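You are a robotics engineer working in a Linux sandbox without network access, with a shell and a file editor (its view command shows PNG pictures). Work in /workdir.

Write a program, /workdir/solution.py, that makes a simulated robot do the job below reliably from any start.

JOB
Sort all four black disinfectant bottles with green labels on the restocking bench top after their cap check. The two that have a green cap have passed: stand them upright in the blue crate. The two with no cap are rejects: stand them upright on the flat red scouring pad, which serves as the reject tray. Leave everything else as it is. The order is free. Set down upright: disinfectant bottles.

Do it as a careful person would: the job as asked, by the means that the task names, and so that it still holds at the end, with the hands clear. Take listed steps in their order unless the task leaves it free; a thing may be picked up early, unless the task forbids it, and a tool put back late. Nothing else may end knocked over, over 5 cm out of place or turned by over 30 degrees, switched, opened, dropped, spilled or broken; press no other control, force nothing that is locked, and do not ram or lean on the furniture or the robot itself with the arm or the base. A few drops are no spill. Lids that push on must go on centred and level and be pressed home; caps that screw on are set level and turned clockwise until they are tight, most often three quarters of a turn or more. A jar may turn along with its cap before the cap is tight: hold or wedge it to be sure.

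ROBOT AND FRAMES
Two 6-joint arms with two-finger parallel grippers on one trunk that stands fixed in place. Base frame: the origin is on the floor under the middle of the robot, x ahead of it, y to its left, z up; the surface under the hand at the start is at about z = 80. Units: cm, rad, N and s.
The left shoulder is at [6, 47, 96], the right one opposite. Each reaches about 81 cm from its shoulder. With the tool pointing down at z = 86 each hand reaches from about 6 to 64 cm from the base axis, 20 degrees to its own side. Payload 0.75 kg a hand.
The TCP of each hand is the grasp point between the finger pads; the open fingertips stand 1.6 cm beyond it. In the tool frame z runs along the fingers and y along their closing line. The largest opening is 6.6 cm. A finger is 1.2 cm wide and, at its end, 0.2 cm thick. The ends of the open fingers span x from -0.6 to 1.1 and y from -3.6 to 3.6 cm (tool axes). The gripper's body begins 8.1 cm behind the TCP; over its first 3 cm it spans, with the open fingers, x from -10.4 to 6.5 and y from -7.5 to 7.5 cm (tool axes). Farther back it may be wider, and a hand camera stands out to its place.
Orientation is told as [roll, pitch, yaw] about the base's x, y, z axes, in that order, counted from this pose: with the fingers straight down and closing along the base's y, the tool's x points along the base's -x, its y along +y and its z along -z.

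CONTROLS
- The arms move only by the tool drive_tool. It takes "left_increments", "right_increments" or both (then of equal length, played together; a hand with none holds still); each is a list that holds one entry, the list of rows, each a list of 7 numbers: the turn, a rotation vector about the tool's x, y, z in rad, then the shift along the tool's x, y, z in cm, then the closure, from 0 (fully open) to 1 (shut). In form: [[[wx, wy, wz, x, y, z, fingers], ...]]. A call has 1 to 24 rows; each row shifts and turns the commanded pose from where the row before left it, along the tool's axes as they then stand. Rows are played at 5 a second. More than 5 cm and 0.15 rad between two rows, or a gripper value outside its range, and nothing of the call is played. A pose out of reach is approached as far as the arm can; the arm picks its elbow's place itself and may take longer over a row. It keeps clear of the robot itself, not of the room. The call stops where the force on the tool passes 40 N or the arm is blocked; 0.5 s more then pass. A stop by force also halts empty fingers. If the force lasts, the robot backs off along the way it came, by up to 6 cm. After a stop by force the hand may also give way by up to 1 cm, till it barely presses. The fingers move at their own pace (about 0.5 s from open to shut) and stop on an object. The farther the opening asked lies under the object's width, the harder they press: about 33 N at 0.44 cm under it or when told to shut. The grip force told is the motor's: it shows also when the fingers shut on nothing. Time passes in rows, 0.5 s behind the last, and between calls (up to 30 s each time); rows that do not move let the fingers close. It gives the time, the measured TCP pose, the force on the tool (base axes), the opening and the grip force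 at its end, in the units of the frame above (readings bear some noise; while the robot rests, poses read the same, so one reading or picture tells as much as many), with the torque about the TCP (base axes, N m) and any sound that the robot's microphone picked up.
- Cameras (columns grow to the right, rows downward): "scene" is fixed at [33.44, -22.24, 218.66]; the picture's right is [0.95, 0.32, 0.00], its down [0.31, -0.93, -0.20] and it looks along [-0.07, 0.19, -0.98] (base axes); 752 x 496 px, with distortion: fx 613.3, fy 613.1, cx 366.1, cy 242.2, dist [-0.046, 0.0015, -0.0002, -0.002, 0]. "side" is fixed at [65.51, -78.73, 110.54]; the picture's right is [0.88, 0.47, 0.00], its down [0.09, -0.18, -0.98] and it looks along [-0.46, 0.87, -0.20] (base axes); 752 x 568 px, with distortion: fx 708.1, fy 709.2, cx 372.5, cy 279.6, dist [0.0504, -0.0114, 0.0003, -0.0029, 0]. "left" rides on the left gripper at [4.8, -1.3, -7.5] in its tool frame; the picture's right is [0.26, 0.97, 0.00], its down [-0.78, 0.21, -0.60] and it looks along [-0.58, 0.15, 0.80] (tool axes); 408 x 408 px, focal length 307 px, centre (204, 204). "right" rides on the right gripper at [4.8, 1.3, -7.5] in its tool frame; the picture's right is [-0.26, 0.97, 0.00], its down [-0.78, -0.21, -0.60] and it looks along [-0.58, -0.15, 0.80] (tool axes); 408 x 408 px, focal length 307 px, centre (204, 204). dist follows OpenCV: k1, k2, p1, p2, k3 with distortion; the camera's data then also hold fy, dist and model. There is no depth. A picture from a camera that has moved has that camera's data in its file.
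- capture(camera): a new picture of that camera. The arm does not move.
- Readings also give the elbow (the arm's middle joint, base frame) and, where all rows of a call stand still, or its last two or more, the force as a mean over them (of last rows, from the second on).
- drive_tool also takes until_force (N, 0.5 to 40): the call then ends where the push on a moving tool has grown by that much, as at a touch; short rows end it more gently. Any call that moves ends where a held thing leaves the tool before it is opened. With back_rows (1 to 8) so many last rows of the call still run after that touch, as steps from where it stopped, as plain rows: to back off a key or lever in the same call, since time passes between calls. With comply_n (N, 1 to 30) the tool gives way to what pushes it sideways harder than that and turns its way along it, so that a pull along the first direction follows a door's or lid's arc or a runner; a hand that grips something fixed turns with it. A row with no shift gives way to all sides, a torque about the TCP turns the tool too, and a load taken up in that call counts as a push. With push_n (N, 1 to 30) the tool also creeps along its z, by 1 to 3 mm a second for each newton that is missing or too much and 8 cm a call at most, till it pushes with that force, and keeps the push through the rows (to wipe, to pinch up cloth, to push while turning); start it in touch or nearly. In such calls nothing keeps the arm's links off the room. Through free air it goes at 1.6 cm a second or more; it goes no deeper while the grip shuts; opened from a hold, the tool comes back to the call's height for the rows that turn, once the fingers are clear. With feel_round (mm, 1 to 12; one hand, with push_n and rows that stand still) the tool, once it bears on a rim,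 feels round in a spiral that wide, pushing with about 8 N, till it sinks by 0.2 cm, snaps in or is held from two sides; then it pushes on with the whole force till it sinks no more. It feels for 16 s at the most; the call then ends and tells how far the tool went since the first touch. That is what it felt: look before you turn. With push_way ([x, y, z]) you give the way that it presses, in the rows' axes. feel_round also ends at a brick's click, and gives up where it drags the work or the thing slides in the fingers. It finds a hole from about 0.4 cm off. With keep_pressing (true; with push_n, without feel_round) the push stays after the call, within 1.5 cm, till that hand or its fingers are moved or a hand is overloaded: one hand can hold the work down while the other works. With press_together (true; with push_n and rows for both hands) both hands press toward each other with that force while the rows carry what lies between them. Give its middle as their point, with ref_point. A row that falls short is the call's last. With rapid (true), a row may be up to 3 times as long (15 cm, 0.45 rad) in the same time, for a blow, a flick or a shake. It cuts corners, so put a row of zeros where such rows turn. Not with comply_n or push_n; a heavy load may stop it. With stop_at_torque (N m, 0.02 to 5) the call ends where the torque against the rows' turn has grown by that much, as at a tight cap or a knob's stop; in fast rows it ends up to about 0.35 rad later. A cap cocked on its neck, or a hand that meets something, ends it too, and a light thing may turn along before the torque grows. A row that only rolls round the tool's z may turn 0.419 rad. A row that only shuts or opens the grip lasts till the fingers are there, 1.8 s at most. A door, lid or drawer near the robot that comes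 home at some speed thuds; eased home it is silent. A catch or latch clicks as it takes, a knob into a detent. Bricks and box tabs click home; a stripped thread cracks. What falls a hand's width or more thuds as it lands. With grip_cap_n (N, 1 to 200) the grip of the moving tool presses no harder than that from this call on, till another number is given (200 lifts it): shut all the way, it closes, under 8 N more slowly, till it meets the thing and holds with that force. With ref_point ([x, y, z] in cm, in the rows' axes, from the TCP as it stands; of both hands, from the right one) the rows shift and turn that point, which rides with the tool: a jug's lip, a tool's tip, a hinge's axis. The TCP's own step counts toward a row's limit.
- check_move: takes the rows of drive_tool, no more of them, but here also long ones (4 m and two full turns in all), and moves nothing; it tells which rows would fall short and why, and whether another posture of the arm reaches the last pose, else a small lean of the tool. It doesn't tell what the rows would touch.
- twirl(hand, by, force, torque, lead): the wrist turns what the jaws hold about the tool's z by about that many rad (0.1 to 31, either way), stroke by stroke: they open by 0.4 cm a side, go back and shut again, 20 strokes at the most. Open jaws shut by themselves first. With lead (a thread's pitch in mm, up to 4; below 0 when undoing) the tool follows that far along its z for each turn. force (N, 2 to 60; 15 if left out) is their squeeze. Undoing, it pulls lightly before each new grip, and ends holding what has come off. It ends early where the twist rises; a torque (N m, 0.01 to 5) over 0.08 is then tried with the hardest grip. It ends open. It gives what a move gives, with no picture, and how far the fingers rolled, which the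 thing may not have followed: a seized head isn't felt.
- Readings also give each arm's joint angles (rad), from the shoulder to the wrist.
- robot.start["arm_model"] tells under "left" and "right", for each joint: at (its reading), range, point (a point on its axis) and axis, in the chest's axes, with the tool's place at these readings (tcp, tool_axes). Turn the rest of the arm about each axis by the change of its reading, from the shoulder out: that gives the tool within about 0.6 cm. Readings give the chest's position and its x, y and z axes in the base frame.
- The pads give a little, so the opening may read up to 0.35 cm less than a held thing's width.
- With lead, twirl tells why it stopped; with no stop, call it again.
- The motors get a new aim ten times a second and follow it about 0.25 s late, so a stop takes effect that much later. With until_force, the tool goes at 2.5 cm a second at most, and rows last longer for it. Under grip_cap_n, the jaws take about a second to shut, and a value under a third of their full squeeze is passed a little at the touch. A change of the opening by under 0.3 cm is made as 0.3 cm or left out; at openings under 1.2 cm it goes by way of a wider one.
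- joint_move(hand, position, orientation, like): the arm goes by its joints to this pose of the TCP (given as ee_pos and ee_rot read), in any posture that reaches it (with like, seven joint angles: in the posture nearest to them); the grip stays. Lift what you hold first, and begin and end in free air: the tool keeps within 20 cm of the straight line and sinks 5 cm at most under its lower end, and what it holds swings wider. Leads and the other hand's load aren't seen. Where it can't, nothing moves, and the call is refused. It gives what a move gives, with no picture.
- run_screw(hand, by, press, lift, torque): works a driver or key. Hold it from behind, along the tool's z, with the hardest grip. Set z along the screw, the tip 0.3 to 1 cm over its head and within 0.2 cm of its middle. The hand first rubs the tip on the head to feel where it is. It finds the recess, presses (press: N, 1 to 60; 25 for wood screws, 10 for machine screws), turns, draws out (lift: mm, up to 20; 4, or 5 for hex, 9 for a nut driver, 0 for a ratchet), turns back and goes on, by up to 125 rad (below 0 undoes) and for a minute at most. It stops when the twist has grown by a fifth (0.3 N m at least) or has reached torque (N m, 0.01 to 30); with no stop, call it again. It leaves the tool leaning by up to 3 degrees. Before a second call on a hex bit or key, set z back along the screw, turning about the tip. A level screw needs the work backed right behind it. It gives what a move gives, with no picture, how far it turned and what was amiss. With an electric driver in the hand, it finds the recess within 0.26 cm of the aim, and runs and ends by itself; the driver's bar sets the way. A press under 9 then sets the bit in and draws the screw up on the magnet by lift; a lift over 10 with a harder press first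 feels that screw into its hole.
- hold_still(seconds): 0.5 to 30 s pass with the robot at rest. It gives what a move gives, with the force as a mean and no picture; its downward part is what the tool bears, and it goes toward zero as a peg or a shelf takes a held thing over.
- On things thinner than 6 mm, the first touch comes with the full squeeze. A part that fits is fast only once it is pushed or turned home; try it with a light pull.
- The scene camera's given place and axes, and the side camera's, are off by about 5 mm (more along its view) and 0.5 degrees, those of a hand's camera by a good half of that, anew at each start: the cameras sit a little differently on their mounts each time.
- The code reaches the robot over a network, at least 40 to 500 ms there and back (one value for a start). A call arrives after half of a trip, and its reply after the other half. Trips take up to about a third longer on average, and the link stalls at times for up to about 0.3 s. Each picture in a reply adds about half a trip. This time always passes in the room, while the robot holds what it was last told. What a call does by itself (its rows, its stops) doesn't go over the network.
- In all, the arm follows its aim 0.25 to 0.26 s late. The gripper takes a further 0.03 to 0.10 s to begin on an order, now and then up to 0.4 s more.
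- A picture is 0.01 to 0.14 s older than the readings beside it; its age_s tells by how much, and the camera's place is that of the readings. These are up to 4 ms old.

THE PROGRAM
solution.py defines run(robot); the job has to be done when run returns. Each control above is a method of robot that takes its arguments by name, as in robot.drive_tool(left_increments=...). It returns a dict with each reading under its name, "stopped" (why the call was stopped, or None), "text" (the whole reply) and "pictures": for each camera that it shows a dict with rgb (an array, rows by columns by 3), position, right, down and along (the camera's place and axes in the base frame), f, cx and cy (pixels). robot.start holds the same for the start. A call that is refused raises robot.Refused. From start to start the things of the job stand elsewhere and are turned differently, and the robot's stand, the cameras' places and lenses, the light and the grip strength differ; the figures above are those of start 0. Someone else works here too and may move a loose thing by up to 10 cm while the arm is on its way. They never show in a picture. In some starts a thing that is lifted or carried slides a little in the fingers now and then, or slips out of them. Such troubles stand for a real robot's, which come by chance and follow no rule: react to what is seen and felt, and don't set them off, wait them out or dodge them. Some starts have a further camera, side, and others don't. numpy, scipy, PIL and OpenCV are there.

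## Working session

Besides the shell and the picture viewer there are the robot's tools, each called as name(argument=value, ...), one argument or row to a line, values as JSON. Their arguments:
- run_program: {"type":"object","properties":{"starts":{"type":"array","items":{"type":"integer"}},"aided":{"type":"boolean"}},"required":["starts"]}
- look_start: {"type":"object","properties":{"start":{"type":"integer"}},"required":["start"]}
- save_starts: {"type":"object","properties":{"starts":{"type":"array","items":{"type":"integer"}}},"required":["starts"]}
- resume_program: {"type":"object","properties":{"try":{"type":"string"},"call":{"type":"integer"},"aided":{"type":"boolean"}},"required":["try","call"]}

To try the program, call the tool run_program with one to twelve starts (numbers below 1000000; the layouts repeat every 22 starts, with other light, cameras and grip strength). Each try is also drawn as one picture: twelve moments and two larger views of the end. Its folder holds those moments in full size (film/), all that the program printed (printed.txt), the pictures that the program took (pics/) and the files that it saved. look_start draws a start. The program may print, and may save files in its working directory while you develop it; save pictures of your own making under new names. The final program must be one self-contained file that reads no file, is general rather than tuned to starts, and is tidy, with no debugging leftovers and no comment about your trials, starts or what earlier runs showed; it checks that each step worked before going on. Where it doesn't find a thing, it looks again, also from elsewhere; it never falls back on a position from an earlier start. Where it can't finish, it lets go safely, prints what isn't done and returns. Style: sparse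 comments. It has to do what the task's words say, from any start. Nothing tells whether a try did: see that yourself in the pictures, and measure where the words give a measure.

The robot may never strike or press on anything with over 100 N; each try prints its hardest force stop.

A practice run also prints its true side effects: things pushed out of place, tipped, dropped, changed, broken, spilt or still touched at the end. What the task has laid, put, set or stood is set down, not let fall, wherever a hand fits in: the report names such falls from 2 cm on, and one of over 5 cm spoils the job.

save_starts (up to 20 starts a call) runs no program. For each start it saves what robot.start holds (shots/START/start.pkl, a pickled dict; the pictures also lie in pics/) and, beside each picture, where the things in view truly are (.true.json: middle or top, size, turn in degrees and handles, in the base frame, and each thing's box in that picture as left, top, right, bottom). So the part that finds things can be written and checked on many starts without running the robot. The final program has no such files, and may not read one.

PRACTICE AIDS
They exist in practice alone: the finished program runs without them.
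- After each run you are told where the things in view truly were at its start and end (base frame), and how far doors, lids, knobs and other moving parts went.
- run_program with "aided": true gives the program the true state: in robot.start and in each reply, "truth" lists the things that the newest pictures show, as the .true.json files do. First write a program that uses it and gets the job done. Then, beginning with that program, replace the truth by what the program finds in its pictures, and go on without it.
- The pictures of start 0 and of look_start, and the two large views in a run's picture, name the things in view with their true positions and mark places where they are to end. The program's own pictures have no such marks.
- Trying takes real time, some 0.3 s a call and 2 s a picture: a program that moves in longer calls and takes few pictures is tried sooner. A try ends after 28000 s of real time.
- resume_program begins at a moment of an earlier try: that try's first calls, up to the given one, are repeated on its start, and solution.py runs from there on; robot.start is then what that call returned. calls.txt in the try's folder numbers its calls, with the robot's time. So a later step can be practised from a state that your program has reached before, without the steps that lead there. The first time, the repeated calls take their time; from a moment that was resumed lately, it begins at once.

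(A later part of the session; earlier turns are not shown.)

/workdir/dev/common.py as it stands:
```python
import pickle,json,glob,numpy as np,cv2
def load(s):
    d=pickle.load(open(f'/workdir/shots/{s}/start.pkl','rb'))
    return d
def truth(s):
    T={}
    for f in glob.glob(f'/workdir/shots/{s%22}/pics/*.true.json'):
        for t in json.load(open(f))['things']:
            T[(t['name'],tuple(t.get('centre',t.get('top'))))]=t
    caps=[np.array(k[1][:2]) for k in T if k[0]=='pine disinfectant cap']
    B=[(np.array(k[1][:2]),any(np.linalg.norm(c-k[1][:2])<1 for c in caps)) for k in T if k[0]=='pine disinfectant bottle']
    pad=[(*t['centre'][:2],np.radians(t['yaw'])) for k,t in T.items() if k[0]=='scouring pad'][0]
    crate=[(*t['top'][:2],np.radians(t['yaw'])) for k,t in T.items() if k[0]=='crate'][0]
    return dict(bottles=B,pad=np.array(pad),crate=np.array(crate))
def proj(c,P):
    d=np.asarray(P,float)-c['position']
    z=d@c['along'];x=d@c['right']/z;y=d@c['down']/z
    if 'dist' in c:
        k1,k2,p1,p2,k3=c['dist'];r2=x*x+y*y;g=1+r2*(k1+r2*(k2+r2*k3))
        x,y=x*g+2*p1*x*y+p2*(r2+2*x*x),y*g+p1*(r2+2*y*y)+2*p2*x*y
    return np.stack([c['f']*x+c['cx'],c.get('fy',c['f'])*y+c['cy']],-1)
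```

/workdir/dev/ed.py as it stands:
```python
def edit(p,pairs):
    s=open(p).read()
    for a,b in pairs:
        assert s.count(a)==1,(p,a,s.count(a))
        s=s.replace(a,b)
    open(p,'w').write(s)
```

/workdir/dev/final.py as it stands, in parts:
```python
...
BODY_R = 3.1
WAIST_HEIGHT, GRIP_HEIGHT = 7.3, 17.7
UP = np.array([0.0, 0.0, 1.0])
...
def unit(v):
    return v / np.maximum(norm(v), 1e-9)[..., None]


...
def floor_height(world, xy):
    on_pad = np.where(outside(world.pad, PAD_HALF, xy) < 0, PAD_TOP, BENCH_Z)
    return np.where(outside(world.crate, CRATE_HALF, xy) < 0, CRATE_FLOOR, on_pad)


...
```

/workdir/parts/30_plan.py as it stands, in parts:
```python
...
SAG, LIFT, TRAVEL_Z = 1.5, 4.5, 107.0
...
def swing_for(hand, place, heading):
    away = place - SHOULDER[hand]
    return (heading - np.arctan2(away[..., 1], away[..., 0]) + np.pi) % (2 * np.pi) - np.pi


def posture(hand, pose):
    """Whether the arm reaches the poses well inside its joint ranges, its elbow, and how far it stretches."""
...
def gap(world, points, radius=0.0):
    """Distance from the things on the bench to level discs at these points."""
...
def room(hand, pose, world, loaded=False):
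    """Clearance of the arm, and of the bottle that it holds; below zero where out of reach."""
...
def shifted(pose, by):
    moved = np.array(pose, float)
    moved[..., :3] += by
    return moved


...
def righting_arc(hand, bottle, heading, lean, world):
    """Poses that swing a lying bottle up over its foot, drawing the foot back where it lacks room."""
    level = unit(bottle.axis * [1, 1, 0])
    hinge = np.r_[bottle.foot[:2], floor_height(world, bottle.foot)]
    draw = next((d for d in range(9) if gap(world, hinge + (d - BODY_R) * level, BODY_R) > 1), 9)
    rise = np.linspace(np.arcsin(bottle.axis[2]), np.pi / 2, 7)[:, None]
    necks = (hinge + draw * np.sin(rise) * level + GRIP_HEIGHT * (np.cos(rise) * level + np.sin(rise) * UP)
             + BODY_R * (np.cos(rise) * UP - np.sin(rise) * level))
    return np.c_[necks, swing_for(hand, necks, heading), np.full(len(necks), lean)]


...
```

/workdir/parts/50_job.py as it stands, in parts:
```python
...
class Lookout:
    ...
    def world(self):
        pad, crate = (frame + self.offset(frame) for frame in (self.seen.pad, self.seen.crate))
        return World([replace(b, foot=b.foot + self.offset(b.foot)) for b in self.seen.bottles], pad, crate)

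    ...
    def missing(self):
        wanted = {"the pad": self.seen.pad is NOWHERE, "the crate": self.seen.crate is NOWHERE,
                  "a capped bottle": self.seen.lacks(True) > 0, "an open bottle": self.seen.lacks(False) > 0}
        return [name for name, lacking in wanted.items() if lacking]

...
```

```bash
cd /workdir && cat parts/40_move.py parts/50_job.py
```

```text
# Motion

HOMES = np.array([[25, 47, 112, 0, 0.2], [17, 36, 108, 0, 0.1], [17, 57, 110, 0, 0.1], [13, 31, 110, 0, 0.1]])
VANTAGES = np.array([[24, 28, 118, 0, 0.1], [20, 14, 118, 0, 0.1], [27, 37, 118, 0, 0.1]])
FIRM, LOOSE = 200, 9


class Interrupted(Exception):
    """A step did not go as planned; the bench has to be looked at afresh."""


class Arm:
    def __init__(self, robot, hand):
        self.robot, self.hand, self.closure, self.squeeze = robot, hand, 0.0, FIRM
        mirror = [1, np.sign(SHOULDER[hand][1]), 1, 1, 1]
        self.homes, self.vantages = HOMES * mirror, VANTAGES * mirror
        self.read(robot.start)
        self.trust_readings()

    def read(self, reply):
        self.tcp = np.array(reply[self.hand + "_ee_pos"])
        self.axes = Rotation.from_euler("xyz", reply[self.hand + "_ee_rot"]).as_matrix() @ TOOL_DOWN
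        self.heading = np.arctan2(-self.axes[0, 1], self.axes[1, 1])
        self.width = reply[self.hand + "_width"]
        self.force = np.array(reply[self.hand + "_force"])
        self.elbow = np.array(reply[self.hand + "_elbow"])
        self.joints = reply[self.hand + "_joint angles"]

    def trust_readings(self):
        """Take the measured pose for the commanded one, which a stop leaves unknown."""
        lean = np.arctan2(-self.axes[2, 0], -self.axes[2, 2])
        self.pose = np.r_[self.tcp, swing_for(self.hand, self.tcp, self.heading), lean]
        self.command = self.tcp, self.axes
        self.exact = False

    def drive(self, poses):
        rows = []
        for pose in poses:
            place, axes = self.command
            self.pose, self.command = pose, (pose[:3], tool_axes(self.hand, pose))
            turn = Rotation.from_matrix(axes.T @ self.command[1]).as_rotvec()
            rows.append(np.r_[turn, axes.T @ (pose[:3] - place), self.closure].tolist())
        try:
            reply = self.robot.drive_tool(**{self.hand + "_increments": [rows]}, grip_cap_n=self.squeeze)
            self.read(reply)
            trouble = reply["stopped"] or next((key for key in reply if "out of reach" in key), None)
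        except self.robot.Refused as refusal:
            trouble = f"refused: {refusal}"
        if trouble:
            self.trust_readings()
            raise Interrupted(trouble)

    def follow(self, path, step=3.0):
        """Move through the poses, starting and ending each call gently."""
        path = np.array([self.pose] + list(path))
        heading = tool_axes(self.hand, path)[..., 1]
        change = np.diff(path, axis=0)
        turn = norm(np.diff(heading, axis=0)) + np.abs(change[:, 4])
        done = np.r_[0, np.cumsum(np.maximum(norm(change[:, :3]), 36 * turn) + 1e-6)] / step
        marks = np.linspace(0, done[-1], int(done[-1] / 18) + 2)
        for begin, end in zip(marks[:-1], marks[1:]):
            count = int(min(end - begin + 5, 3 * (end - begin) + 1))
            pace = np.minimum(np.minimum(np.arange(count) + 1, count - np.arange(count)), 4)
            at = begin + (end - begin) * np.cumsum(pace) / pace.sum()
            self.drive(np.stack([np.interp(at, done, column) for column in path.T], -1))

    def nudge(self, by, step=1.5):
        self.follow([shifted(self.pose, by)], step)

    def settle(self, place, within=0.2):
        """Make up for the joints' give until the reading is at the place."""
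        for gain in (0.85, 1.0, 1.0, 1.0):
            if norm(place - self.tcp) > within:
                self.nudge(gain * (place - self.tcp), 1.2)

    def fingers(self, closure, squeeze=FIRM):
        self.closure, self.squeeze = closure, squeeze
        self.drive([self.pose] * 2)

    def holds(self):
        return self.closure == 1 and self.width > 1.5

    def touch_down(self, place):
        """Lower the load until it bears, which should be with the TCP at this place. Gives the height above it."""
        for _ in range(3):
            if norm((place - self.tcp)[:2]) > 0.25:
                self.nudge((place - self.tcp) * [1, 1, 0])
        self.nudge(min(place[2] + 3 - self.tcp[2], -0.8) * UP)
        heights, free = [self.tcp[2]], self.force[2]
        while len(heights) < 30 and self.tcp[2] > place[2] - 2.5:
            above = self.tcp[2] - place[2]
            self.nudge((place - self.tcp) * [0.6, 0.6, 0] * (above > 1) - 0.4 * UP)
            heights.append(self.tcp[2])
            if heights[-2] - heights[-1] > 0.3:
                free = self.force[2]
            stalled = len(heights) > 3 and heights[-3] - heights[-1] < 0.2
            if stalled and self.force[2] - free > (0 if above < 0.7 else 5 if above < 1.8 else 14):
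                break
        return self.tcp[2] - place[2]

    def park(self):
        if self.exact and norm(self.pose - self.home) < 1e-6:
            return
        self.follow([overhead(self.pose), self.home])
        if not self.exact:
            angles = Rotation.from_matrix(self.command[1] @ TOOL_DOWN).as_euler("xyz")
            with suppress(self.robot.Refused):
                self.read(self.robot.joint_move(hand=self.hand, position=self.home[:3].tolist(),
                                                orientation=angles.tolist(), like=self.joints))
            self.exact = True

    def withdraw(self):
        """Back away from whatever is between the fingers and go home."""
        if self.holds():
            self.fingers(0.0)
        if self.pose[2] < TRAVEL_Z - 3:
            self.follow(way_out(self.hand, self.pose)[1:], 1.5)
        self.closure = 0.0
        self.park()


# The job

class Lookout:
    """Keeps track of the bench as the scene camera sees it, and of where the hands find the same places."""

    def __init__(self, robot, arms):
        self.robot, self.arms = robot, arms
        self.seen = World([], NOWHERE, NOWHERE)
        self.places, self.offsets = np.zeros((2, 0, 2))
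        self.clues, self.checked, self.vacated = Clues([], []), [], []
        self.sighted = None
        self.mountings = {arm.hand: [] for arm in arms}
        for arm in arms:
            self.calibrate(arm, View(robot.start["pictures"][arm.hand]))

    def offset(self, place):
        def alike(a, b):
            return np.exp(-norm(a - b) / 150)

        mutual = alike(self.places[:, None], self.places) + 0.06 * np.eye(len(self.places))
        return np.r_[alike(self.places, place[:2]) @ np.linalg.solve(mutual, self.offsets), 0]

    def tie(self, seen, felt):
        self.places = np.vstack([self.places, seen[:2]])
        self.offsets = np.vstack([self.offsets, (felt - seen)[:2]])

    def as_seen(self, bottle):
        return replace(bottle, foot=bottle.foot - self.offset(bottle.foot))

    def counterpart(self, bottle):
        foot = self.as_seen(bottle).foot
        close = [b for b in self.seen.bottles if norm((b.foot - foot)[:2]) < 4]
        return min(close, key=lambda b: norm(b.foot - foot), default=None)

    def world(self):
        pad, crate = (frame + self.offset(frame) for frame in (self.seen.pad, self.seen.crate))
        return World([replace(b, foot=b.foot + self.offset(b.foot)) for b in self.seen.bottles], pad, crate)

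    def calibrate(self, arm, view):
        if arm.width > 6.4:
            self.mountings[arm.hand].append(mounting_error(view, arm.tcp, arm.axes))
        view.eye += arm.axes @ np.median(self.mountings[arm.hand] or [np.zeros(3)], axis=0)

    def view(self, camera):
        view = View(self.robot.capture(camera=camera)["pictures"][camera])
        for arm in self.arms:
            if arm.hand == camera:
                self.calibrate(arm, view)
                hide_fingers(view, arm.tcp, arm.axes, arm.width)
            else:
                view.hide_balls(*arm_balls(arm.hand, arm.tcp, arm.axes, arm.elbow))
        return view

    def outlooks(self):
        yield self.view("scene")
        if "side" in self.robot.start["pictures"]:
            yield self.view("side")
        for index, arm in product(range(len(VANTAGES)), self.arms):
            arm.follow([arm.vantages[index]])
            views = self.view("scene"), self.view(arm.hand)
            arm.park()
            yield from views

    def step_aside(self):
        """Send the arms to where they hide least from the scene camera; tells whether one had to move."""
        view, moved = View(self.robot.start["pictures"]["scene"]), False
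        points = np.vstack([pad_box(self.seen.pad), box(self.seen.pad, PAD_HALF, PAD_TOP + GRIP_HEIGHT, -2)]
                           + [rings(BODY[1:3], b.foot, b.axis, 3) for b in self.seen.bottles])

        def hidden(hand, pose):
            view.hidden[:] = 0
            view.hide_balls(*arm_balls(hand, pose[:3], tool_axes(hand, pose), posture(hand, pose)[1]))
            return np.sum(~view.shows(view.project(points)))

        for arm in self.arms:
            best = min([arm.home, *arm.homes], key=lambda pose: hidden(arm.hand, pose))
            moved |= best is not arm.home
            arm.home = best
            arm.park()
        return moved

    def missing(self):
        wanted = {"the pad": self.seen.pad is NOWHERE, "the crate": self.seen.crate is NOWHERE,
                  "a capped bottle": self.seen.lacks(True) > 0, "an open bottle": self.seen.lacks(False) > 0}
        return [name for name, lacking in wanted.items() if lacking]

    def survey(self):
        """Find everything afresh, with the arms out of the way."""
        self.clues.earlier = self.seen.bottles + ([self.as_seen(self.sighted)] if self.sighted else [])
        self.seen = World([], NOWHERE, NOWHERE)
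        for view in self.outlooks():
            self.seen = spot_missing(view, self.seen, self.clues)
            if self.sighted and self.counterpart(self.sighted):
                self.tie(self.counterpart(self.sighted).foot, self.sighted.foot)
            self.sighted = None
            if not self.missing():
                break
        return self.world()

    def glance(self, at_hand):
        """Notice what has been moved, apart from the bottle at the hand."""
        view = self.view("scene")
        cover_bottle(view, view.hidden, self.as_seen(at_hand), 15)
        self.seen = spot_changes(view, self.seen)
        return self.world()


class Transfer:
    """One bottle's way from where it stands to where it is to stand."""

    def __init__(self, lookout, arm, move):
        self.lookout, self.arm, self.move = lookout, arm, move
        self.capped, self.origin = move.bottle.capped, move.bottle.foot
        # The neck's place in the tool frame: mid-pad, with the fingertips just above the shoulder.
        self.seat = self.good_seat = np.array([-0.35, 0.0, 0.6 * np.cos(move.pick[4])])
        self.height_error = 0.0
        self.stance = move.bottle.axis
        self.axis = self.plumb = UP

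    def sight(self, neck, reach, enough=0.42):
        view = self.lookout.view(self.arm.hand)
        bottle, support = sight_bottle(view, self.bottle_at(neck), reach)
        if support < enough or (cap_share(view, bottle.foot, bottle.axis) > 0.4) != self.capped:
            raise Interrupted("the hand camera does not show the bottle where it should be")
        self.axis = bottle.axis
        return bottle.neck

    def bottle_at(self, neck):
        return Bottle(neck - GRIP_HEIGHT * self.stance, self.capped, self.stance)

    def approach(self):
        """Bring the open fingers round the neck, guided by the hand camera."""
        arm, lookout = self.arm, self.lookout
        grip, near, far = way_out(arm.hand, self.move.pick)
        seen = lookout.counterpart(self.move.bottle)
        lookout.seen = lookout.seen.without(seen)
        arm.follow([overhead(far), far])
        try:
            neck = self.sight(grip[:3], 3.5)
        except Interrupted:
            lookout.clues.false_necks.append(seen.neck)
            raise
        if grip_room(arm.hand, grip, lookout.glance(self.bottle_at(neck))) < 0.5:
            raise Interrupted("something has come into the hand's way")
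        arm.settle(neck + (near - grip)[:3], 0.6)
        neck = self.sight(neck, 2.0)
        self.plumb = self.axis
        if not seen.lies and norm((neck - grip[:3])[:2]) > 1.5 and distance(seen.foot, lookout.checked) > 1:
            lookout.checked.append(seen.foot)
            lookout.sighted = self.bottle_at(neck)
            raise Interrupted("the two cameras disagree on the bottle's place")
        for _ in range(4):
            arm.settle(neck - arm.axes @ self.seat)
            neck = self.sight(neck, 1.5)
            if np.all(np.abs((neck - self.neck()) @ arm.axes) < [0.25, 0.4, 0.3]):
                break
        if not seen.lies:
            lookout.tie(seen.foot, neck)
            self.height_error = neck[2] - grip[2]
            self.origin = np.r_[neck[:2], self.origin[2]]
            lookout.vacated.append(self.origin)

    def grip(self, squeeze):
        self.arm.fingers(1.0, squeeze)
        if not 2.0 < self.arm.width < 4.2:
            self.arm.fingers(0.0)
            raise Interrupted("the fingers did not close on a neck")

    def swing_up(self):
        """Raise a lying bottle by its neck, held so lightly that it turns between the fingers."""
        arm, lying = self.arm, Bottle(self.neck() - GRIP_HEIGHT * self.axis, self.capped, self.axis)
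        arc = righting_arc(arm.hand, lying, arm.heading, arm.pose[4], self.lookout.world())
        self.grip(LOOSE)
        arm.follow(shifted(arc[1:], arm.pose[:3] - self.neck()), 1.5)
        self.stance = self.axis = self.plumb = UP
        self.origin = self.move.put[:3] - GRIP_HEIGHT * UP

    def neck(self):
        return self.arm.tcp + self.arm.axes @ self.seat

    def check_grip(self):
        if not self.arm.holds():
            raise Interrupted("the bottle is not in the fingers")
        with suppress(Interrupted):
            self.seat = (self.sight(self.neck(), 2.0, 0.3) - self.arm.tcp) @ self.arm.axes

    def sits_well(self):
        return norm(self.seat - self.good_seat) < 1.0

    def goals(self, world):
        planned = self.move.put[:3] - GRIP_HEIGHT * UP
        on_bench = planned[2] < BENCH_Z + 0.5
        spots = bench_spots(world, self.origin) if on_bench else free_spots(self.capped, self.arm.hand, world)
        return sorted(spots, key=lambda spot: norm(spot - planned))

    def refuges(self, world):
        return sorted(bench_spots(world, self.origin), key=lambda spot: norm(spot - self.arm.tcp))[:12]

    def route(self, spots, world):
        """The way to the first of the spots that the present grip allows."""
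        hand, angles = self.arm.hand, self.move.put[3:]
        start = np.r_[self.neck() - self.height_error * UP, angles]
        start[2] = max(start[2], floor_height(world, start) + GRIP_HEIGHT + LIFT)
        for spot in spots:
            put = np.r_[spot + GRIP_HEIGHT * UP, angles]
            path = grip_room(hand, put, world) > 0.5 and carry_path(hand, start, shifted(put, LIFT * UP), world)
            if path:
                return path
        raise Interrupted("no free place can be reached with this grip")

    def carry_to(self, pose, step):
        """Bring the bottle's neck to the pose, allowing for the arm's sag and the bottle's seat in the fingers."""
        self.arm.follow([shifted(pose, self.arm.tcp - self.neck() + (self.height_error + SAG) * UP)], step)
        self.check_grip()
        low = pose[2] + self.height_error - self.neck()[2]
        if low > SAG and self.sits_well():
            self.arm.nudge((low - 0.5 * SAG) * UP)

    def lift(self):
        """Take the bottle up; tells whether it sits well in the fingers."""
        world = self.lookout.world()
        above = self.route(self.goals(world), world)[0]
        self.grip(FIRM)
        self.carry_to(above, 1.2)
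        return self.sits_well()

    def stand(self, above):
        """Set the bottle down under this pose and let go of it."""
        swung = np.clip(0.7 * GRIP_HEIGHT * (self.axis - self.plumb), -2.5, 2.5)
        neck = above[:3] + swung * [1, 1, 0] + (self.height_error - LIFT) * UP
        if self.arm.touch_down(neck + self.arm.tcp - self.neck()) > 1.8:
            self.check_grip()
            if self.neck()[2] - neck[2] > 1.8:
                raise Interrupted("the bottle met something on its way down")
        self.arm.fingers(0.0)
        self.lookout.sighted = self.bottle_at(self.sight(self.neck(), 2.0))

    def deliver(self, places):
        """Carry the bottle to one of the places, as they are on arrival, and stand it there."""
        for _ in range(4):
            world = self.lookout.glance(self.bottle_at(self.neck()))
            path = self.route(places(world), world)
            if norm((path[-1] - path[0])[:2]) < 1.2:
                return self.stand(path[-1])
            for pose in path[0 if path[0][2] + self.height_error - self.neck()[2] > 2 else 1:]:
                self.carry_to(pose, 2.0)
        raise Interrupted("the bottle's place keeps changing")

    def run(self):
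        self.approach()
        if self.move.bottle.lies:
            self.swing_up()
        tries = [self.goals] * 2 if self.lift() else []
        for places in tries + [self.refuges] * 2:
            try:
                return self.deliver(places)
            except Interrupted as trouble:
                if not self.arm.holds():
                    raise
                print("Still holding the bottle:", trouble)
        raise Interrupted("the bottle could not be brought to a free place")

    def abandon(self):
        """Leave the bottle standing and the hand empty and at home, whatever has happened."""
        if self.arm.holds():
            with suppress(Interrupted):
                drop = self.neck()[2] - GRIP_HEIGHT - floor_height(self.lookout.world(), self.neck())
                self.arm.touch_down(self.arm.tcp - (drop - self.height_error) * UP)
        for _ in range(3):
            with suppress(Interrupted):
                return self.arm.withdraw()


def run(robot):
    arms = {hand: Arm(robot, hand) for hand in SHOULDER}
    lookout = Lookout(robot, list(arms.values()))
    slack, waiting, idle, spilt = 0.15, [], 0, False
    for rounds_left in range(24, -1, -1):
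        try:
            for arm in arms.values():
                arm.park()
            world = lookout.survey()
            if lookout.step_aside():
                world = lookout.survey()
        except Interrupted as trouble:
            print("Could not look over the bench:", trouble)
            continue
        waiting = unsorted(world, slack)
        spilt |= any(b.lies and not b.capped for b in waiting)
        if not waiting and not lookout.missing():
            print("The capped bottles stand in the crate and the open ones on the pad.")
            break
        standing = [b for b in waiting if not b.lies]
        move = rounds_left and (righting_move(world, lookout.vacated) or next_move(world, standing)
                                or relay_move(world, standing))
        if not move:
            idle += 1
            if idle == 2:
                break
            continue
        if outside(world.pad, PAD_HALF, move.bottle.foot) < -2:
            slack = min(slack + 0.2, 0.8)
        transfer = Transfer(lookout, arms[move.hand], move)
        try:
            transfer.run()
        except Interrupted as trouble:
            print("Looking again:", trouble)
            lookout.clues.mishap = True
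        finally:
            transfer.abandon()
    for bottle in waiting:
        kind, place = ("capped", "in the crate") if bottle.capped else ("open", "on the pad")
        print(f"Not done: the {kind} bottle at {bottle.foot[:2].round(1)} is not {place}.")
    for name in lookout.missing():
        print(f"Not done: could not find {name}.")
    if spilt:
        print("Not done: an open bottle fell over, and what it spilt has not been wiped up.")
```

```bash
cd /workdir && cat dev/build.sh && sh dev/build.sh final && wc -l solution.py && grep -c -i knock solution.py; cat dev/log.py dev/knock.py dev/t3.py dev/summ.py dev/plantest.py dev/ed.py
```

```text
cd /workdir; cat parts/*.py > dev/final.py
if [ "$1" = final ]; then cp dev/final.py solution.py; else cat dev/final.py dev/log.py "$@" > solution.py; fi
python3 -c "import ast;ast.parse(open('solution.py').read())"; wc -l solution.py
1238 solution.py
1238 solution.py
0


import pickle as _pk, time as _time
_LOG=[];_TXT=[]
np.set_printoptions(precision=2,suppress=True)
def _say(*a): _TXT.append(' '.join(str(x) for x in a))
def _w(w): return ' '.join(f"{'C' if b.capped else 'o'}{b.foot.round(1)}{'LIES'+str(round(np.degrees(np.arctan2(b.axis[1],b.axis[0])))) if b.lies else ''}" for b in w.bottles)+f' pad{w.pad} crate{w.crate}'
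def _wrap(cls,name,after):
    f=getattr(cls,name)
    def g(self,*a,**k):
        try: r=f(self,*a,**k)
        except Interrupted as e:
            _say('  !!',name,e);raise
        after(self,r,*a);return r
    setattr(cls,name,g)
_wrap(Lookout,'survey',lambda s,r:_say('survey',_w(s.seen),'local',[to_local(r.pad,b.foot) for b in r.bottles if b.foot[2]==PAD_TOP or abs(b.foot[2]-PAD_TOP)<.1]))
_wrap(Lookout,'glance',lambda s,r,*a:_say('  glance',_w(s.seen)))
_wrap(Lookout,'tie',lambda s,r,a,b:_say('  tie',a,(b-a)[:2]))
_wrap(Transfer,'sight',lambda s,r,*a:_say('  sight',len(_LOG)-1,r,'moved',r-a[0],'tool',(r-s.arm.tcp)@s.arm.axes,'axis',np.degrees(s.axis[:2]).round(1),'w',s.arm.width))
_wrap(Transfer,'__init__',lambda s,r,l,a,m:_say('move',m.hand,m.pick,m.put))
_wrap(Transfer,'carry_to',lambda s,r,p,st:_say('  carried',p[:3],'neck',s.neck(),'F',s.arm.force))
_wrap(Arm,'touch_down',lambda s,r,p:_say('  down',s.tcp-p,'F',s.force))
_sb=sight_bottle
def sight_bottle(*a):
    r=_sb(*a)
    if r[1]<.5: _say('  weak',len(_LOG)-1,round(r[1],2))
    return r
_run=run
class _R:
    def __init__(s,r): s.r=r
    def __getattr__(s,k): return getattr(s.r,k)
    def capture(s,camera):
        r=s.r.capture(camera=camera);p=dict(r['pictures'][camera]);p['rgb']=cv2.imencode('.png',p['rgb'])[1]
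        _LOG.append(dict(cam=camera,pic=p,truth=r.get('truth')));return r
_wrap(Lookout,'view',lambda s,r,c:_LOG[-1].update(arms={a.hand:(a.tcp,a.axes,a.width,a.elbow) for a in s.arms}))
def run(robot):
    try: _run(_R(robot))
    finally:
        open('trace.txt','w').write('\n'.join(_TXT)+'\n');_pk.dump(_LOG,open('log.pkl','wb'))

_lift=Transfer.lift;_n=[0]
_rng=np.random.default_rng()
def _knock(self):
    arm=self.arm
    if self.move.bottle.lies: _n[0]=-1;return _lift(self)
    _n[0]+=1
    if _n[0]<1 or len(self.lookout.vacated)>4: return _lift(self)
    w=self.lookout.world();y=arm.axes[:,1];h=np.cross(y,UP);opts=[]
    for d,grip in ((y,0),(-y,0),(h,1),(-h,1)):
        line=self.origin+np.arange(3,19)[:,None]*d
        if gap(w,line,BODY_R).min()>0.3 and line[10,0]>30: opts.append((d,grip))
    if not opts: return _lift(self)
    d,grip=opts[int(abs(self.origin[0]*1000))%len(opts)]
    _say('KNOCK',d)
    if grip: arm.fingers(1.0,LOOSE);arm.nudge(9*d-1*UP);arm.fingers(0.0)
    else: arm.nudge(11*d-0.5*UP)
    raise Interrupted('knocked')
Transfer.lift=_knock
_wrap(Transfer,'swing_up',lambda s,r:_say('  swung',s.arm.tcp,s.arm.width,s.arm.force))
_un=unsorted
def unsorted(w,s): return [b for b in _un(w,s) if b.capped]
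import sys;sys.path.insert(0,'dev')
from logs import *
for d in sys.argv[1:]:
    L=loadlog(d);e=[e for e in L if e['cam']=='scene'][-1]
    w=spot_missing(mkview(e),World([],NOWHERE,NOWHERE),Clues([],[],True))
    for b in w.bottles:
        if b.lies:
            print(d,b.foot,b.neck);rest=w.without(b)
            for hand,way in product(SHOULDER,(-1,1)):
                o=[]
                for lean in np.radians([-15,0,15,30,40]):
                    arc=righting_arc(hand,b,np.arctan2(way*b.axis[1],way*b.axis[0]),lean,rest);away=way_out(hand,arc[0])
                    o.append([room(hand,densify(p),rest).min() for p in ([overhead(away[2]),*away[::-1]],[*arc,shifted(arc[-1],LIFT*UP)])])
                print(hand,way,arc[[0,-1],3],np.round(o,1).tolist())
import sys,glob,re,numpy as np
np.set_printoptions(precision=1,suppress=True)
num=lambda s:np.array([float(x) for x in s.replace(',',' ').split()])
for d in sorted(glob.glob(sys.argv[1])):
    T=open(d+'/trace.txt').read().split('\n');o=[];last=None;pg=None
    for l in T:
        if l.startswith('move'): o.append('| '+l[5]+str(round(np.degrees(num(re.findall(r'\[([^]]*)\]',l)[0])[4]))));first=True
        if l.startswith('  sight'):
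            last=num(re.search(r'tool \[([^]]*)\]',l).group(1))[[0,2]],float(l.split()[-1])
        if l.startswith('  carried') and first: o.append(f'{last[0][0]:.1f},{last[0][1]:.1f} w{last[1]:.1f}');first=False;s0=last[0]
        if l.startswith('  down'):
            if np.abs(last[0]-s0).max()>.4: o.append(f'SLID{last[0]}')
            o.append('d%.1f'%num(re.findall(r'\[([^]]*)\]',l)[0])[2])
        if l.startswith('  !!'): o.append('!'+re.sub(r'stopped in row \d+ \(\w+ hand\):','',l[5:])[:36])
        if l.startswith('  weak'): o.append('wk'+l.split()[-1])
        if l.startswith('  glance') and len(re.findall(r'[oC]\[',l))>3: o.append('EXTRA')
        if l.startswith('survey'): loc=l.split('local')[1].replace('array','')
    print(d[14:],*o,re.sub(r'[ ()]','',loc))
import sys,time;sys.path.insert(0,'dev')
from common import truth
exec(open('parts/10_head.py').read()+open('parts/30_plan.py').read())
for s in range(22):
    T=truth(s);w=World([Bottle(np.r_[xy,80.],c) for xy,c in T['bottles']],T['pad'],T['crate'])
    t=time.time();out=[]
    for k in range(6):
        todo=unsorted(w,.1)
        if not todo:break
        m=next_move(w,todo)
        if m is None: out.append('STUCK');break
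        p=carry_path(m.hand,shifted(m.pick,LIFT*UP),shifted(m.put,LIFT*UP),w.without(m.bottle))
        out.append(f"{m.hand[0]}{'C' if m.bottle.capped else 'o'} {np.degrees(m.pick[3:]).round()} n{len(p)} z{max(q[2] for q in p):.0f} c{room(m.hand,densify(p),w.without(m.bottle),True).min():.1f}")
        m.bottle.foot=m.put[:3]-GRIP_HEIGHT*UP
    print(s,' | '.join(out),round(time.time()-t,1))
def edit(p,pairs):
    s=open(p).read()
    for a,b in pairs:
        assert s.count(a)==1,(p,a,s.count(a))
        s=s.replace(a,b)
    open(p,'w').write(s)
```

```bash
cd /workdir && time python3 dev/plantest.py 2>&1 | tail -50
```

```text
0 ro [ 0. 15.] n2 z103 c2.9 | ro [20. 15.] n3 z103 c1.4 | lC [ 0. 15.] n5 z114 c2.8 | lC [ 0. 15.] n6 z114 c2.5 2.5
1 ro [ 0. 15.] n2 z103 c9.4 | ro [ 0. 25.] n4 z103 c1.4 | lC [ 0. 15.] n5 z114 c3.0 | lC [ 0. 15.] n5 z114 c1.3 2.8
2 ro [ 0. 50.] n2 z103 c3.2 | ro [ 0. 30.] n2 z103 c1.4 | lC [ 0. 15.] n4 z114 c3.0 | lC [ 0. 15.] n5 z114 c1.3 2.9
3 ro [ 0. 70.] n2 z103 c8.5 | ro [ 0. 45.] n2 z103 c1.4 | lC [ 0. 15.] n4 z114 c2.8 | lC [ 0. 15.] n4 z114 c2.8 2.4
4 ro [ 0. 15.] n3 z103 c8.7 | ro [ 0. 15.] n2 z103 c1.4 | lC [ 0. 15.] n5 z114 c3.0 | lC [ 0. 35.] n6 z114 c1.6 2.2
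5 ro [ 0. 35.] n2 z103 c7.7 | ro [ 0. 15.] n2 z103 c1.4 | lC [ 0. 15.] n4 z114 c1.3 | lC [ 0. 25.] n7 z114 c1.0 2.9
6 ro [ 0. 25.] n4 z103 c3.6 | ro [ 0. 15.] n2 z103 c1.4 | lC [ 0. 15.] n5 z114 c2.4 | lC [ 0. 15.] n6 z114 c2.0 2.8
7 ro [ 0. 15.] n2 z103 c5.9 | ro [ 0. 15.] n2 z103 c1.4 | lC [ 0. 15.] n4 z114 c2.4 | lC [ 0. 30.] n5 z114 c2.3 2.6
8 ro [ 0. 20.] n2 z103 c5.8 | ro [ 0. 15.] n2 z103 c1.4 | lC [ 0. 15.] n4 z114 c2.6 | lC [ 0. 15.] n7 z114 c1.8 2.6
9 ro [ 0. 45.] n2 z103 c6.2 | ro [ 0. 40.] n3 z103 c1.4 | lC [ 0. 35.] n5 z114 c2.5 | lC [ 0. 25.] n6 z114 c1.7 2.9
10 ro [ 0. 20.] n5 z103 c3.0 | ro [20. 20.] n4 z103 c1.4 | lC [ 0. 25.] n5 z114 c1.6 | lC [ 0. 45.] n6 z114 c2.5 2.9
11 ro [ 0. 45.] n2 z103 c6.8 | ro [ 0. 30.] n2 z103 c1.4 | lC [ 0. 25.] n5 z114 c2.5 | lC [ 0. 30.] n6 z114 c2.3 3.2
12 ro [ 0. 60.] n2 z103 c5.0 | ro [ 0. 45.] n2 z103 c1.4 | lC [ 0. 15.] n5 z114 c0.9 | lC [ 0. 30.] n6 z114 c1.3 2.6
13 ro [ 0. 70.] n2 z103 c10.3 | ro [ 0. 60.] n2 z103 c1.4 | lC [ 0. 20.] n4 z114 c2.7 | lC [ 0. 15.] n5 z114 c1.0 2.9
14 ro [ 0. 50.] n2 z103 c6.6 | ro [ 0. 30.] n2 z103 c1.4 | lC [ 0. 15.] n4 z114 c3.0 | lC [ 0. 15.] n6 z114 c1.6 2.8
15 ro [ 0. 15.] n2 z103 c4.5 | ro [ 0. 15.] n2 z103 c1.4 | lC [ 0. 15.] n4 z114 c3.0 | lC [ 0. 25.] n5 z114 c3.0 3.0
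16 ro [ 0. 45.] n3 z103 c4.0 | ro [ 0. 25.] n2 z103 c1.4 | lC [ 0. 15.] n5 z114 c2.3 | lC [ 0. 30.] n5 z114 c1.9 2.9
17 ro [ 0. 35.] n2 z103 c6.0 | ro [-20.  30.] n3 z103 c1.4 | lC [ 0. 15.] n5 z114 c2.8 | lC [ 0. 15.] n5 z114 c2.4 2.7
18 ro [ 0. 55.] n2 z103 c6.6 | ro [ 0. 35.] n2 z103 c1.4 | lC [ 0. 15.] n5 z114 c1.2 | lC [ 0. 45.] n4 z114 c3.0 2.9
19 ro [ 0. 35.] n2 z103 c3.8 | ro [ 0. 25.] n2 z103 c1.4 | lC [ 0. 20.] n4 z114 c1.9 | lC [ 0. 15.] n5 z114 c1.3 2.4
20 ro [ 0. 60.] n3 z103 c3.0 | ro [ 0. 40.] n2 z103 c1.4 | lC [ 0. 15.] n6 z114 c3.0 | lC [ 0. 40.] n4 z114 c2.6 2.4
21 ro [ 0. 35.] n5 z103 c3.0 | ro [ 0. 25.] n3 z103 c1.4 | lC [ 0. 15.] n4 z114 c2.7 | lC [ 0. 20.] n5 z114 c2.1 2.9
real	1m0.694s
user	1m0.220s
sys	0m0.572s
```

```bash
cd /workdir && python3 - <<'E'
import sys;sys.path.insert(0,'dev')
from ed import edit
edit('parts/30_plan.py',[('''    """Poses that swing a lying bottle up over its foot, drawing the foot back where it lacks room."""
    level = unit(bottle.axis * [1, 1, 0])
    hinge = np.r_[bottle.foot[:2], floor_height(world, bottle.foot)]
    draw = next((d for d in range(9) if gap(world, hinge + (d - BODY_R) * level, BODY_R) > 1), 9)
    rise = np.linspace(np.arcsin(bottle.axis[2]), np.pi / 2, 7)[:, None]
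    necks = (hinge + draw * np.sin(rise) * level + GRIP_HEIGHT * (np.cos(rise) * level + np.sin(rise) * UP)
             + BODY_R * (np.cos(rise) * UP - np.sin(rise) * level))
    return np.c_[necks, swing_for(hand, necks, heading), np.full(len(necks), lean)]
''','''    """Poses that swing a lying bottle up over its foot, drawing the foot along where room or reach is lacking."""
    level = unit(bottle.axis * [1, 1, 0])
    hinge = np.r_[bottle.foot[:2], floor_height(world, bottle.foot)]
    rise = np.linspace(np.arcsin(bottle.axis[2]), np.pi / 2, 7)[:, None]
    for draw in range(17):
        necks = (hinge + draw * np.sin(rise) * level + GRIP_HEIGHT * (np.cos(rise) * level + np.sin(rise) * UP)
                 + BODY_R * (np.cos(rise) * UP - np.sin(rise) * level))
        arc = np.c_[necks, swing_for(hand, necks, heading), np.full(len(necks), lean)]
        if (gap(world, necks[-1] - GRIP_HEIGHT * UP, BODY_R) > 1
                and posture(hand, np.vstack([arc, shifted(arc[-1], LIFT * UP)]))[0].all()):
            break
    return arc
''')])
E
sh dev/build.sh; cat dev/logs.py | head -30; python3 dev/t3.py runs/018_start10 runs/018_start16
```

```text
1281 solution.py
import sys,time,pickle,glob;sys.path.insert(0,'dev')
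from mont import mont
exec(''.join(open(f).read() for f in sorted(glob.glob('parts/*.py'))))
np.set_printoptions(precision=2,suppress=True)
def loadlog(d):
    L=pickle.load(open(d+'/log.pkl','rb'))
    for e in L:
        if e['pic']['rgb'].ndim<3: e['pic']['rgb']=cv2.imdecode(e['pic']['rgb'],1)
    return L
def mkview(e):
    v=View(e['pic'])
    for h,(tcp,axes,w,el) in e['arms'].items():
        if h==e['cam']: hide_fingers(v,tcp,axes,w)
        else: v.hide_balls(*arm_balls(h,tcp,axes,el))
    return v
def draw(v,e,things=()):
    im=e['pic']['rgb'][...,::-1].copy();im[v.hidden>0]=im[v.hidden>0]*.8+[40,0,40]
    for foot,axis,capped in things:
        for p in v.project(outline(v,Bottle(foot,capped,axis))[0][::2]): cv2.circle(im,np.int32(p.round()).tolist(),1,(0,255,255),-1)
    return im
if __name__=='__main__':
    L=loadlog(sys.argv[1]);I=[int(i) for i in sys.argv[2:]]
    mont([draw(mkview(L[i]),L[i]) for i in I],'dev/m1.png',min(4,len(I)),450,I)
runs/018_start10 [38.84  0.61 83.1 ] [30.67 16.32 83.1 ]
left -1 [-0.2  -0.18] [[5.7, 5.7], [6.9, 6.9], [8.0, 5.2], [-1.0, -1.0], [-1.0, -1.0]]
left 1 [2.94 2.97] [[8.0, 5.2], [6.9, 6.9], [5.6, 5.7], [-1.0, -1.0], [-1.0, -1.0]]
right -1 [-2.29 -2.23] [[-1.0, -1.0], [-1.0, -1.0], [-1.0, -1.0], [-1.0, -1.0], [-1.0, -1.0]]
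right 1 [0.85 0.91] [[-1.0, -1.0], [-1.0, -1.0], [-1.0, -1.0], [-1.0, -1.0], [-1.0, -1.0]]
runs/018_start16 [55.68 14.13 83.1 ] [70.19  3.98 83.1 ]
left -1 [3.12 3.12] [[-1.0, -1.0], [-1.0, -1.0], [-1.0, -1.0], [-1.0, -1.0], [-1.0, -1.0]]
left 1 [-0.02 -0.02] [[-1.0, -1.0], [-1.0, -1.0], [-1.0, -1.0], [-1.0, -1.0], [-1.0, -1.0]]
right -1 [1.86 1.8 ] [[-1.0, -1.0], [-1.0, -1.0], [-1.0, -1.0], [-1.0, -1.0], [-1.0, -1.0]]
right 1 [-1.28 -1.34] [[-1.0, -1.0], [-1.0, -1.0], [-1.0, -1.0], [-1.0, -1.0], [-1.0, -1.0]]
```

```bash
cd /workdir && python3 - <<'E'
import sys;sys.path.insert(0,'dev')
from ed import edit
edit('parts/50_job.py',[('''            if not self.missing():
                break
        return self.world()
''','''            if not self.missing():
                break
        self.clues.mishap |= len(self.seen.bottles) < 4
        return self.world()
''')])
E
sh dev/build.sh
```

```text
1282 solution.py
```

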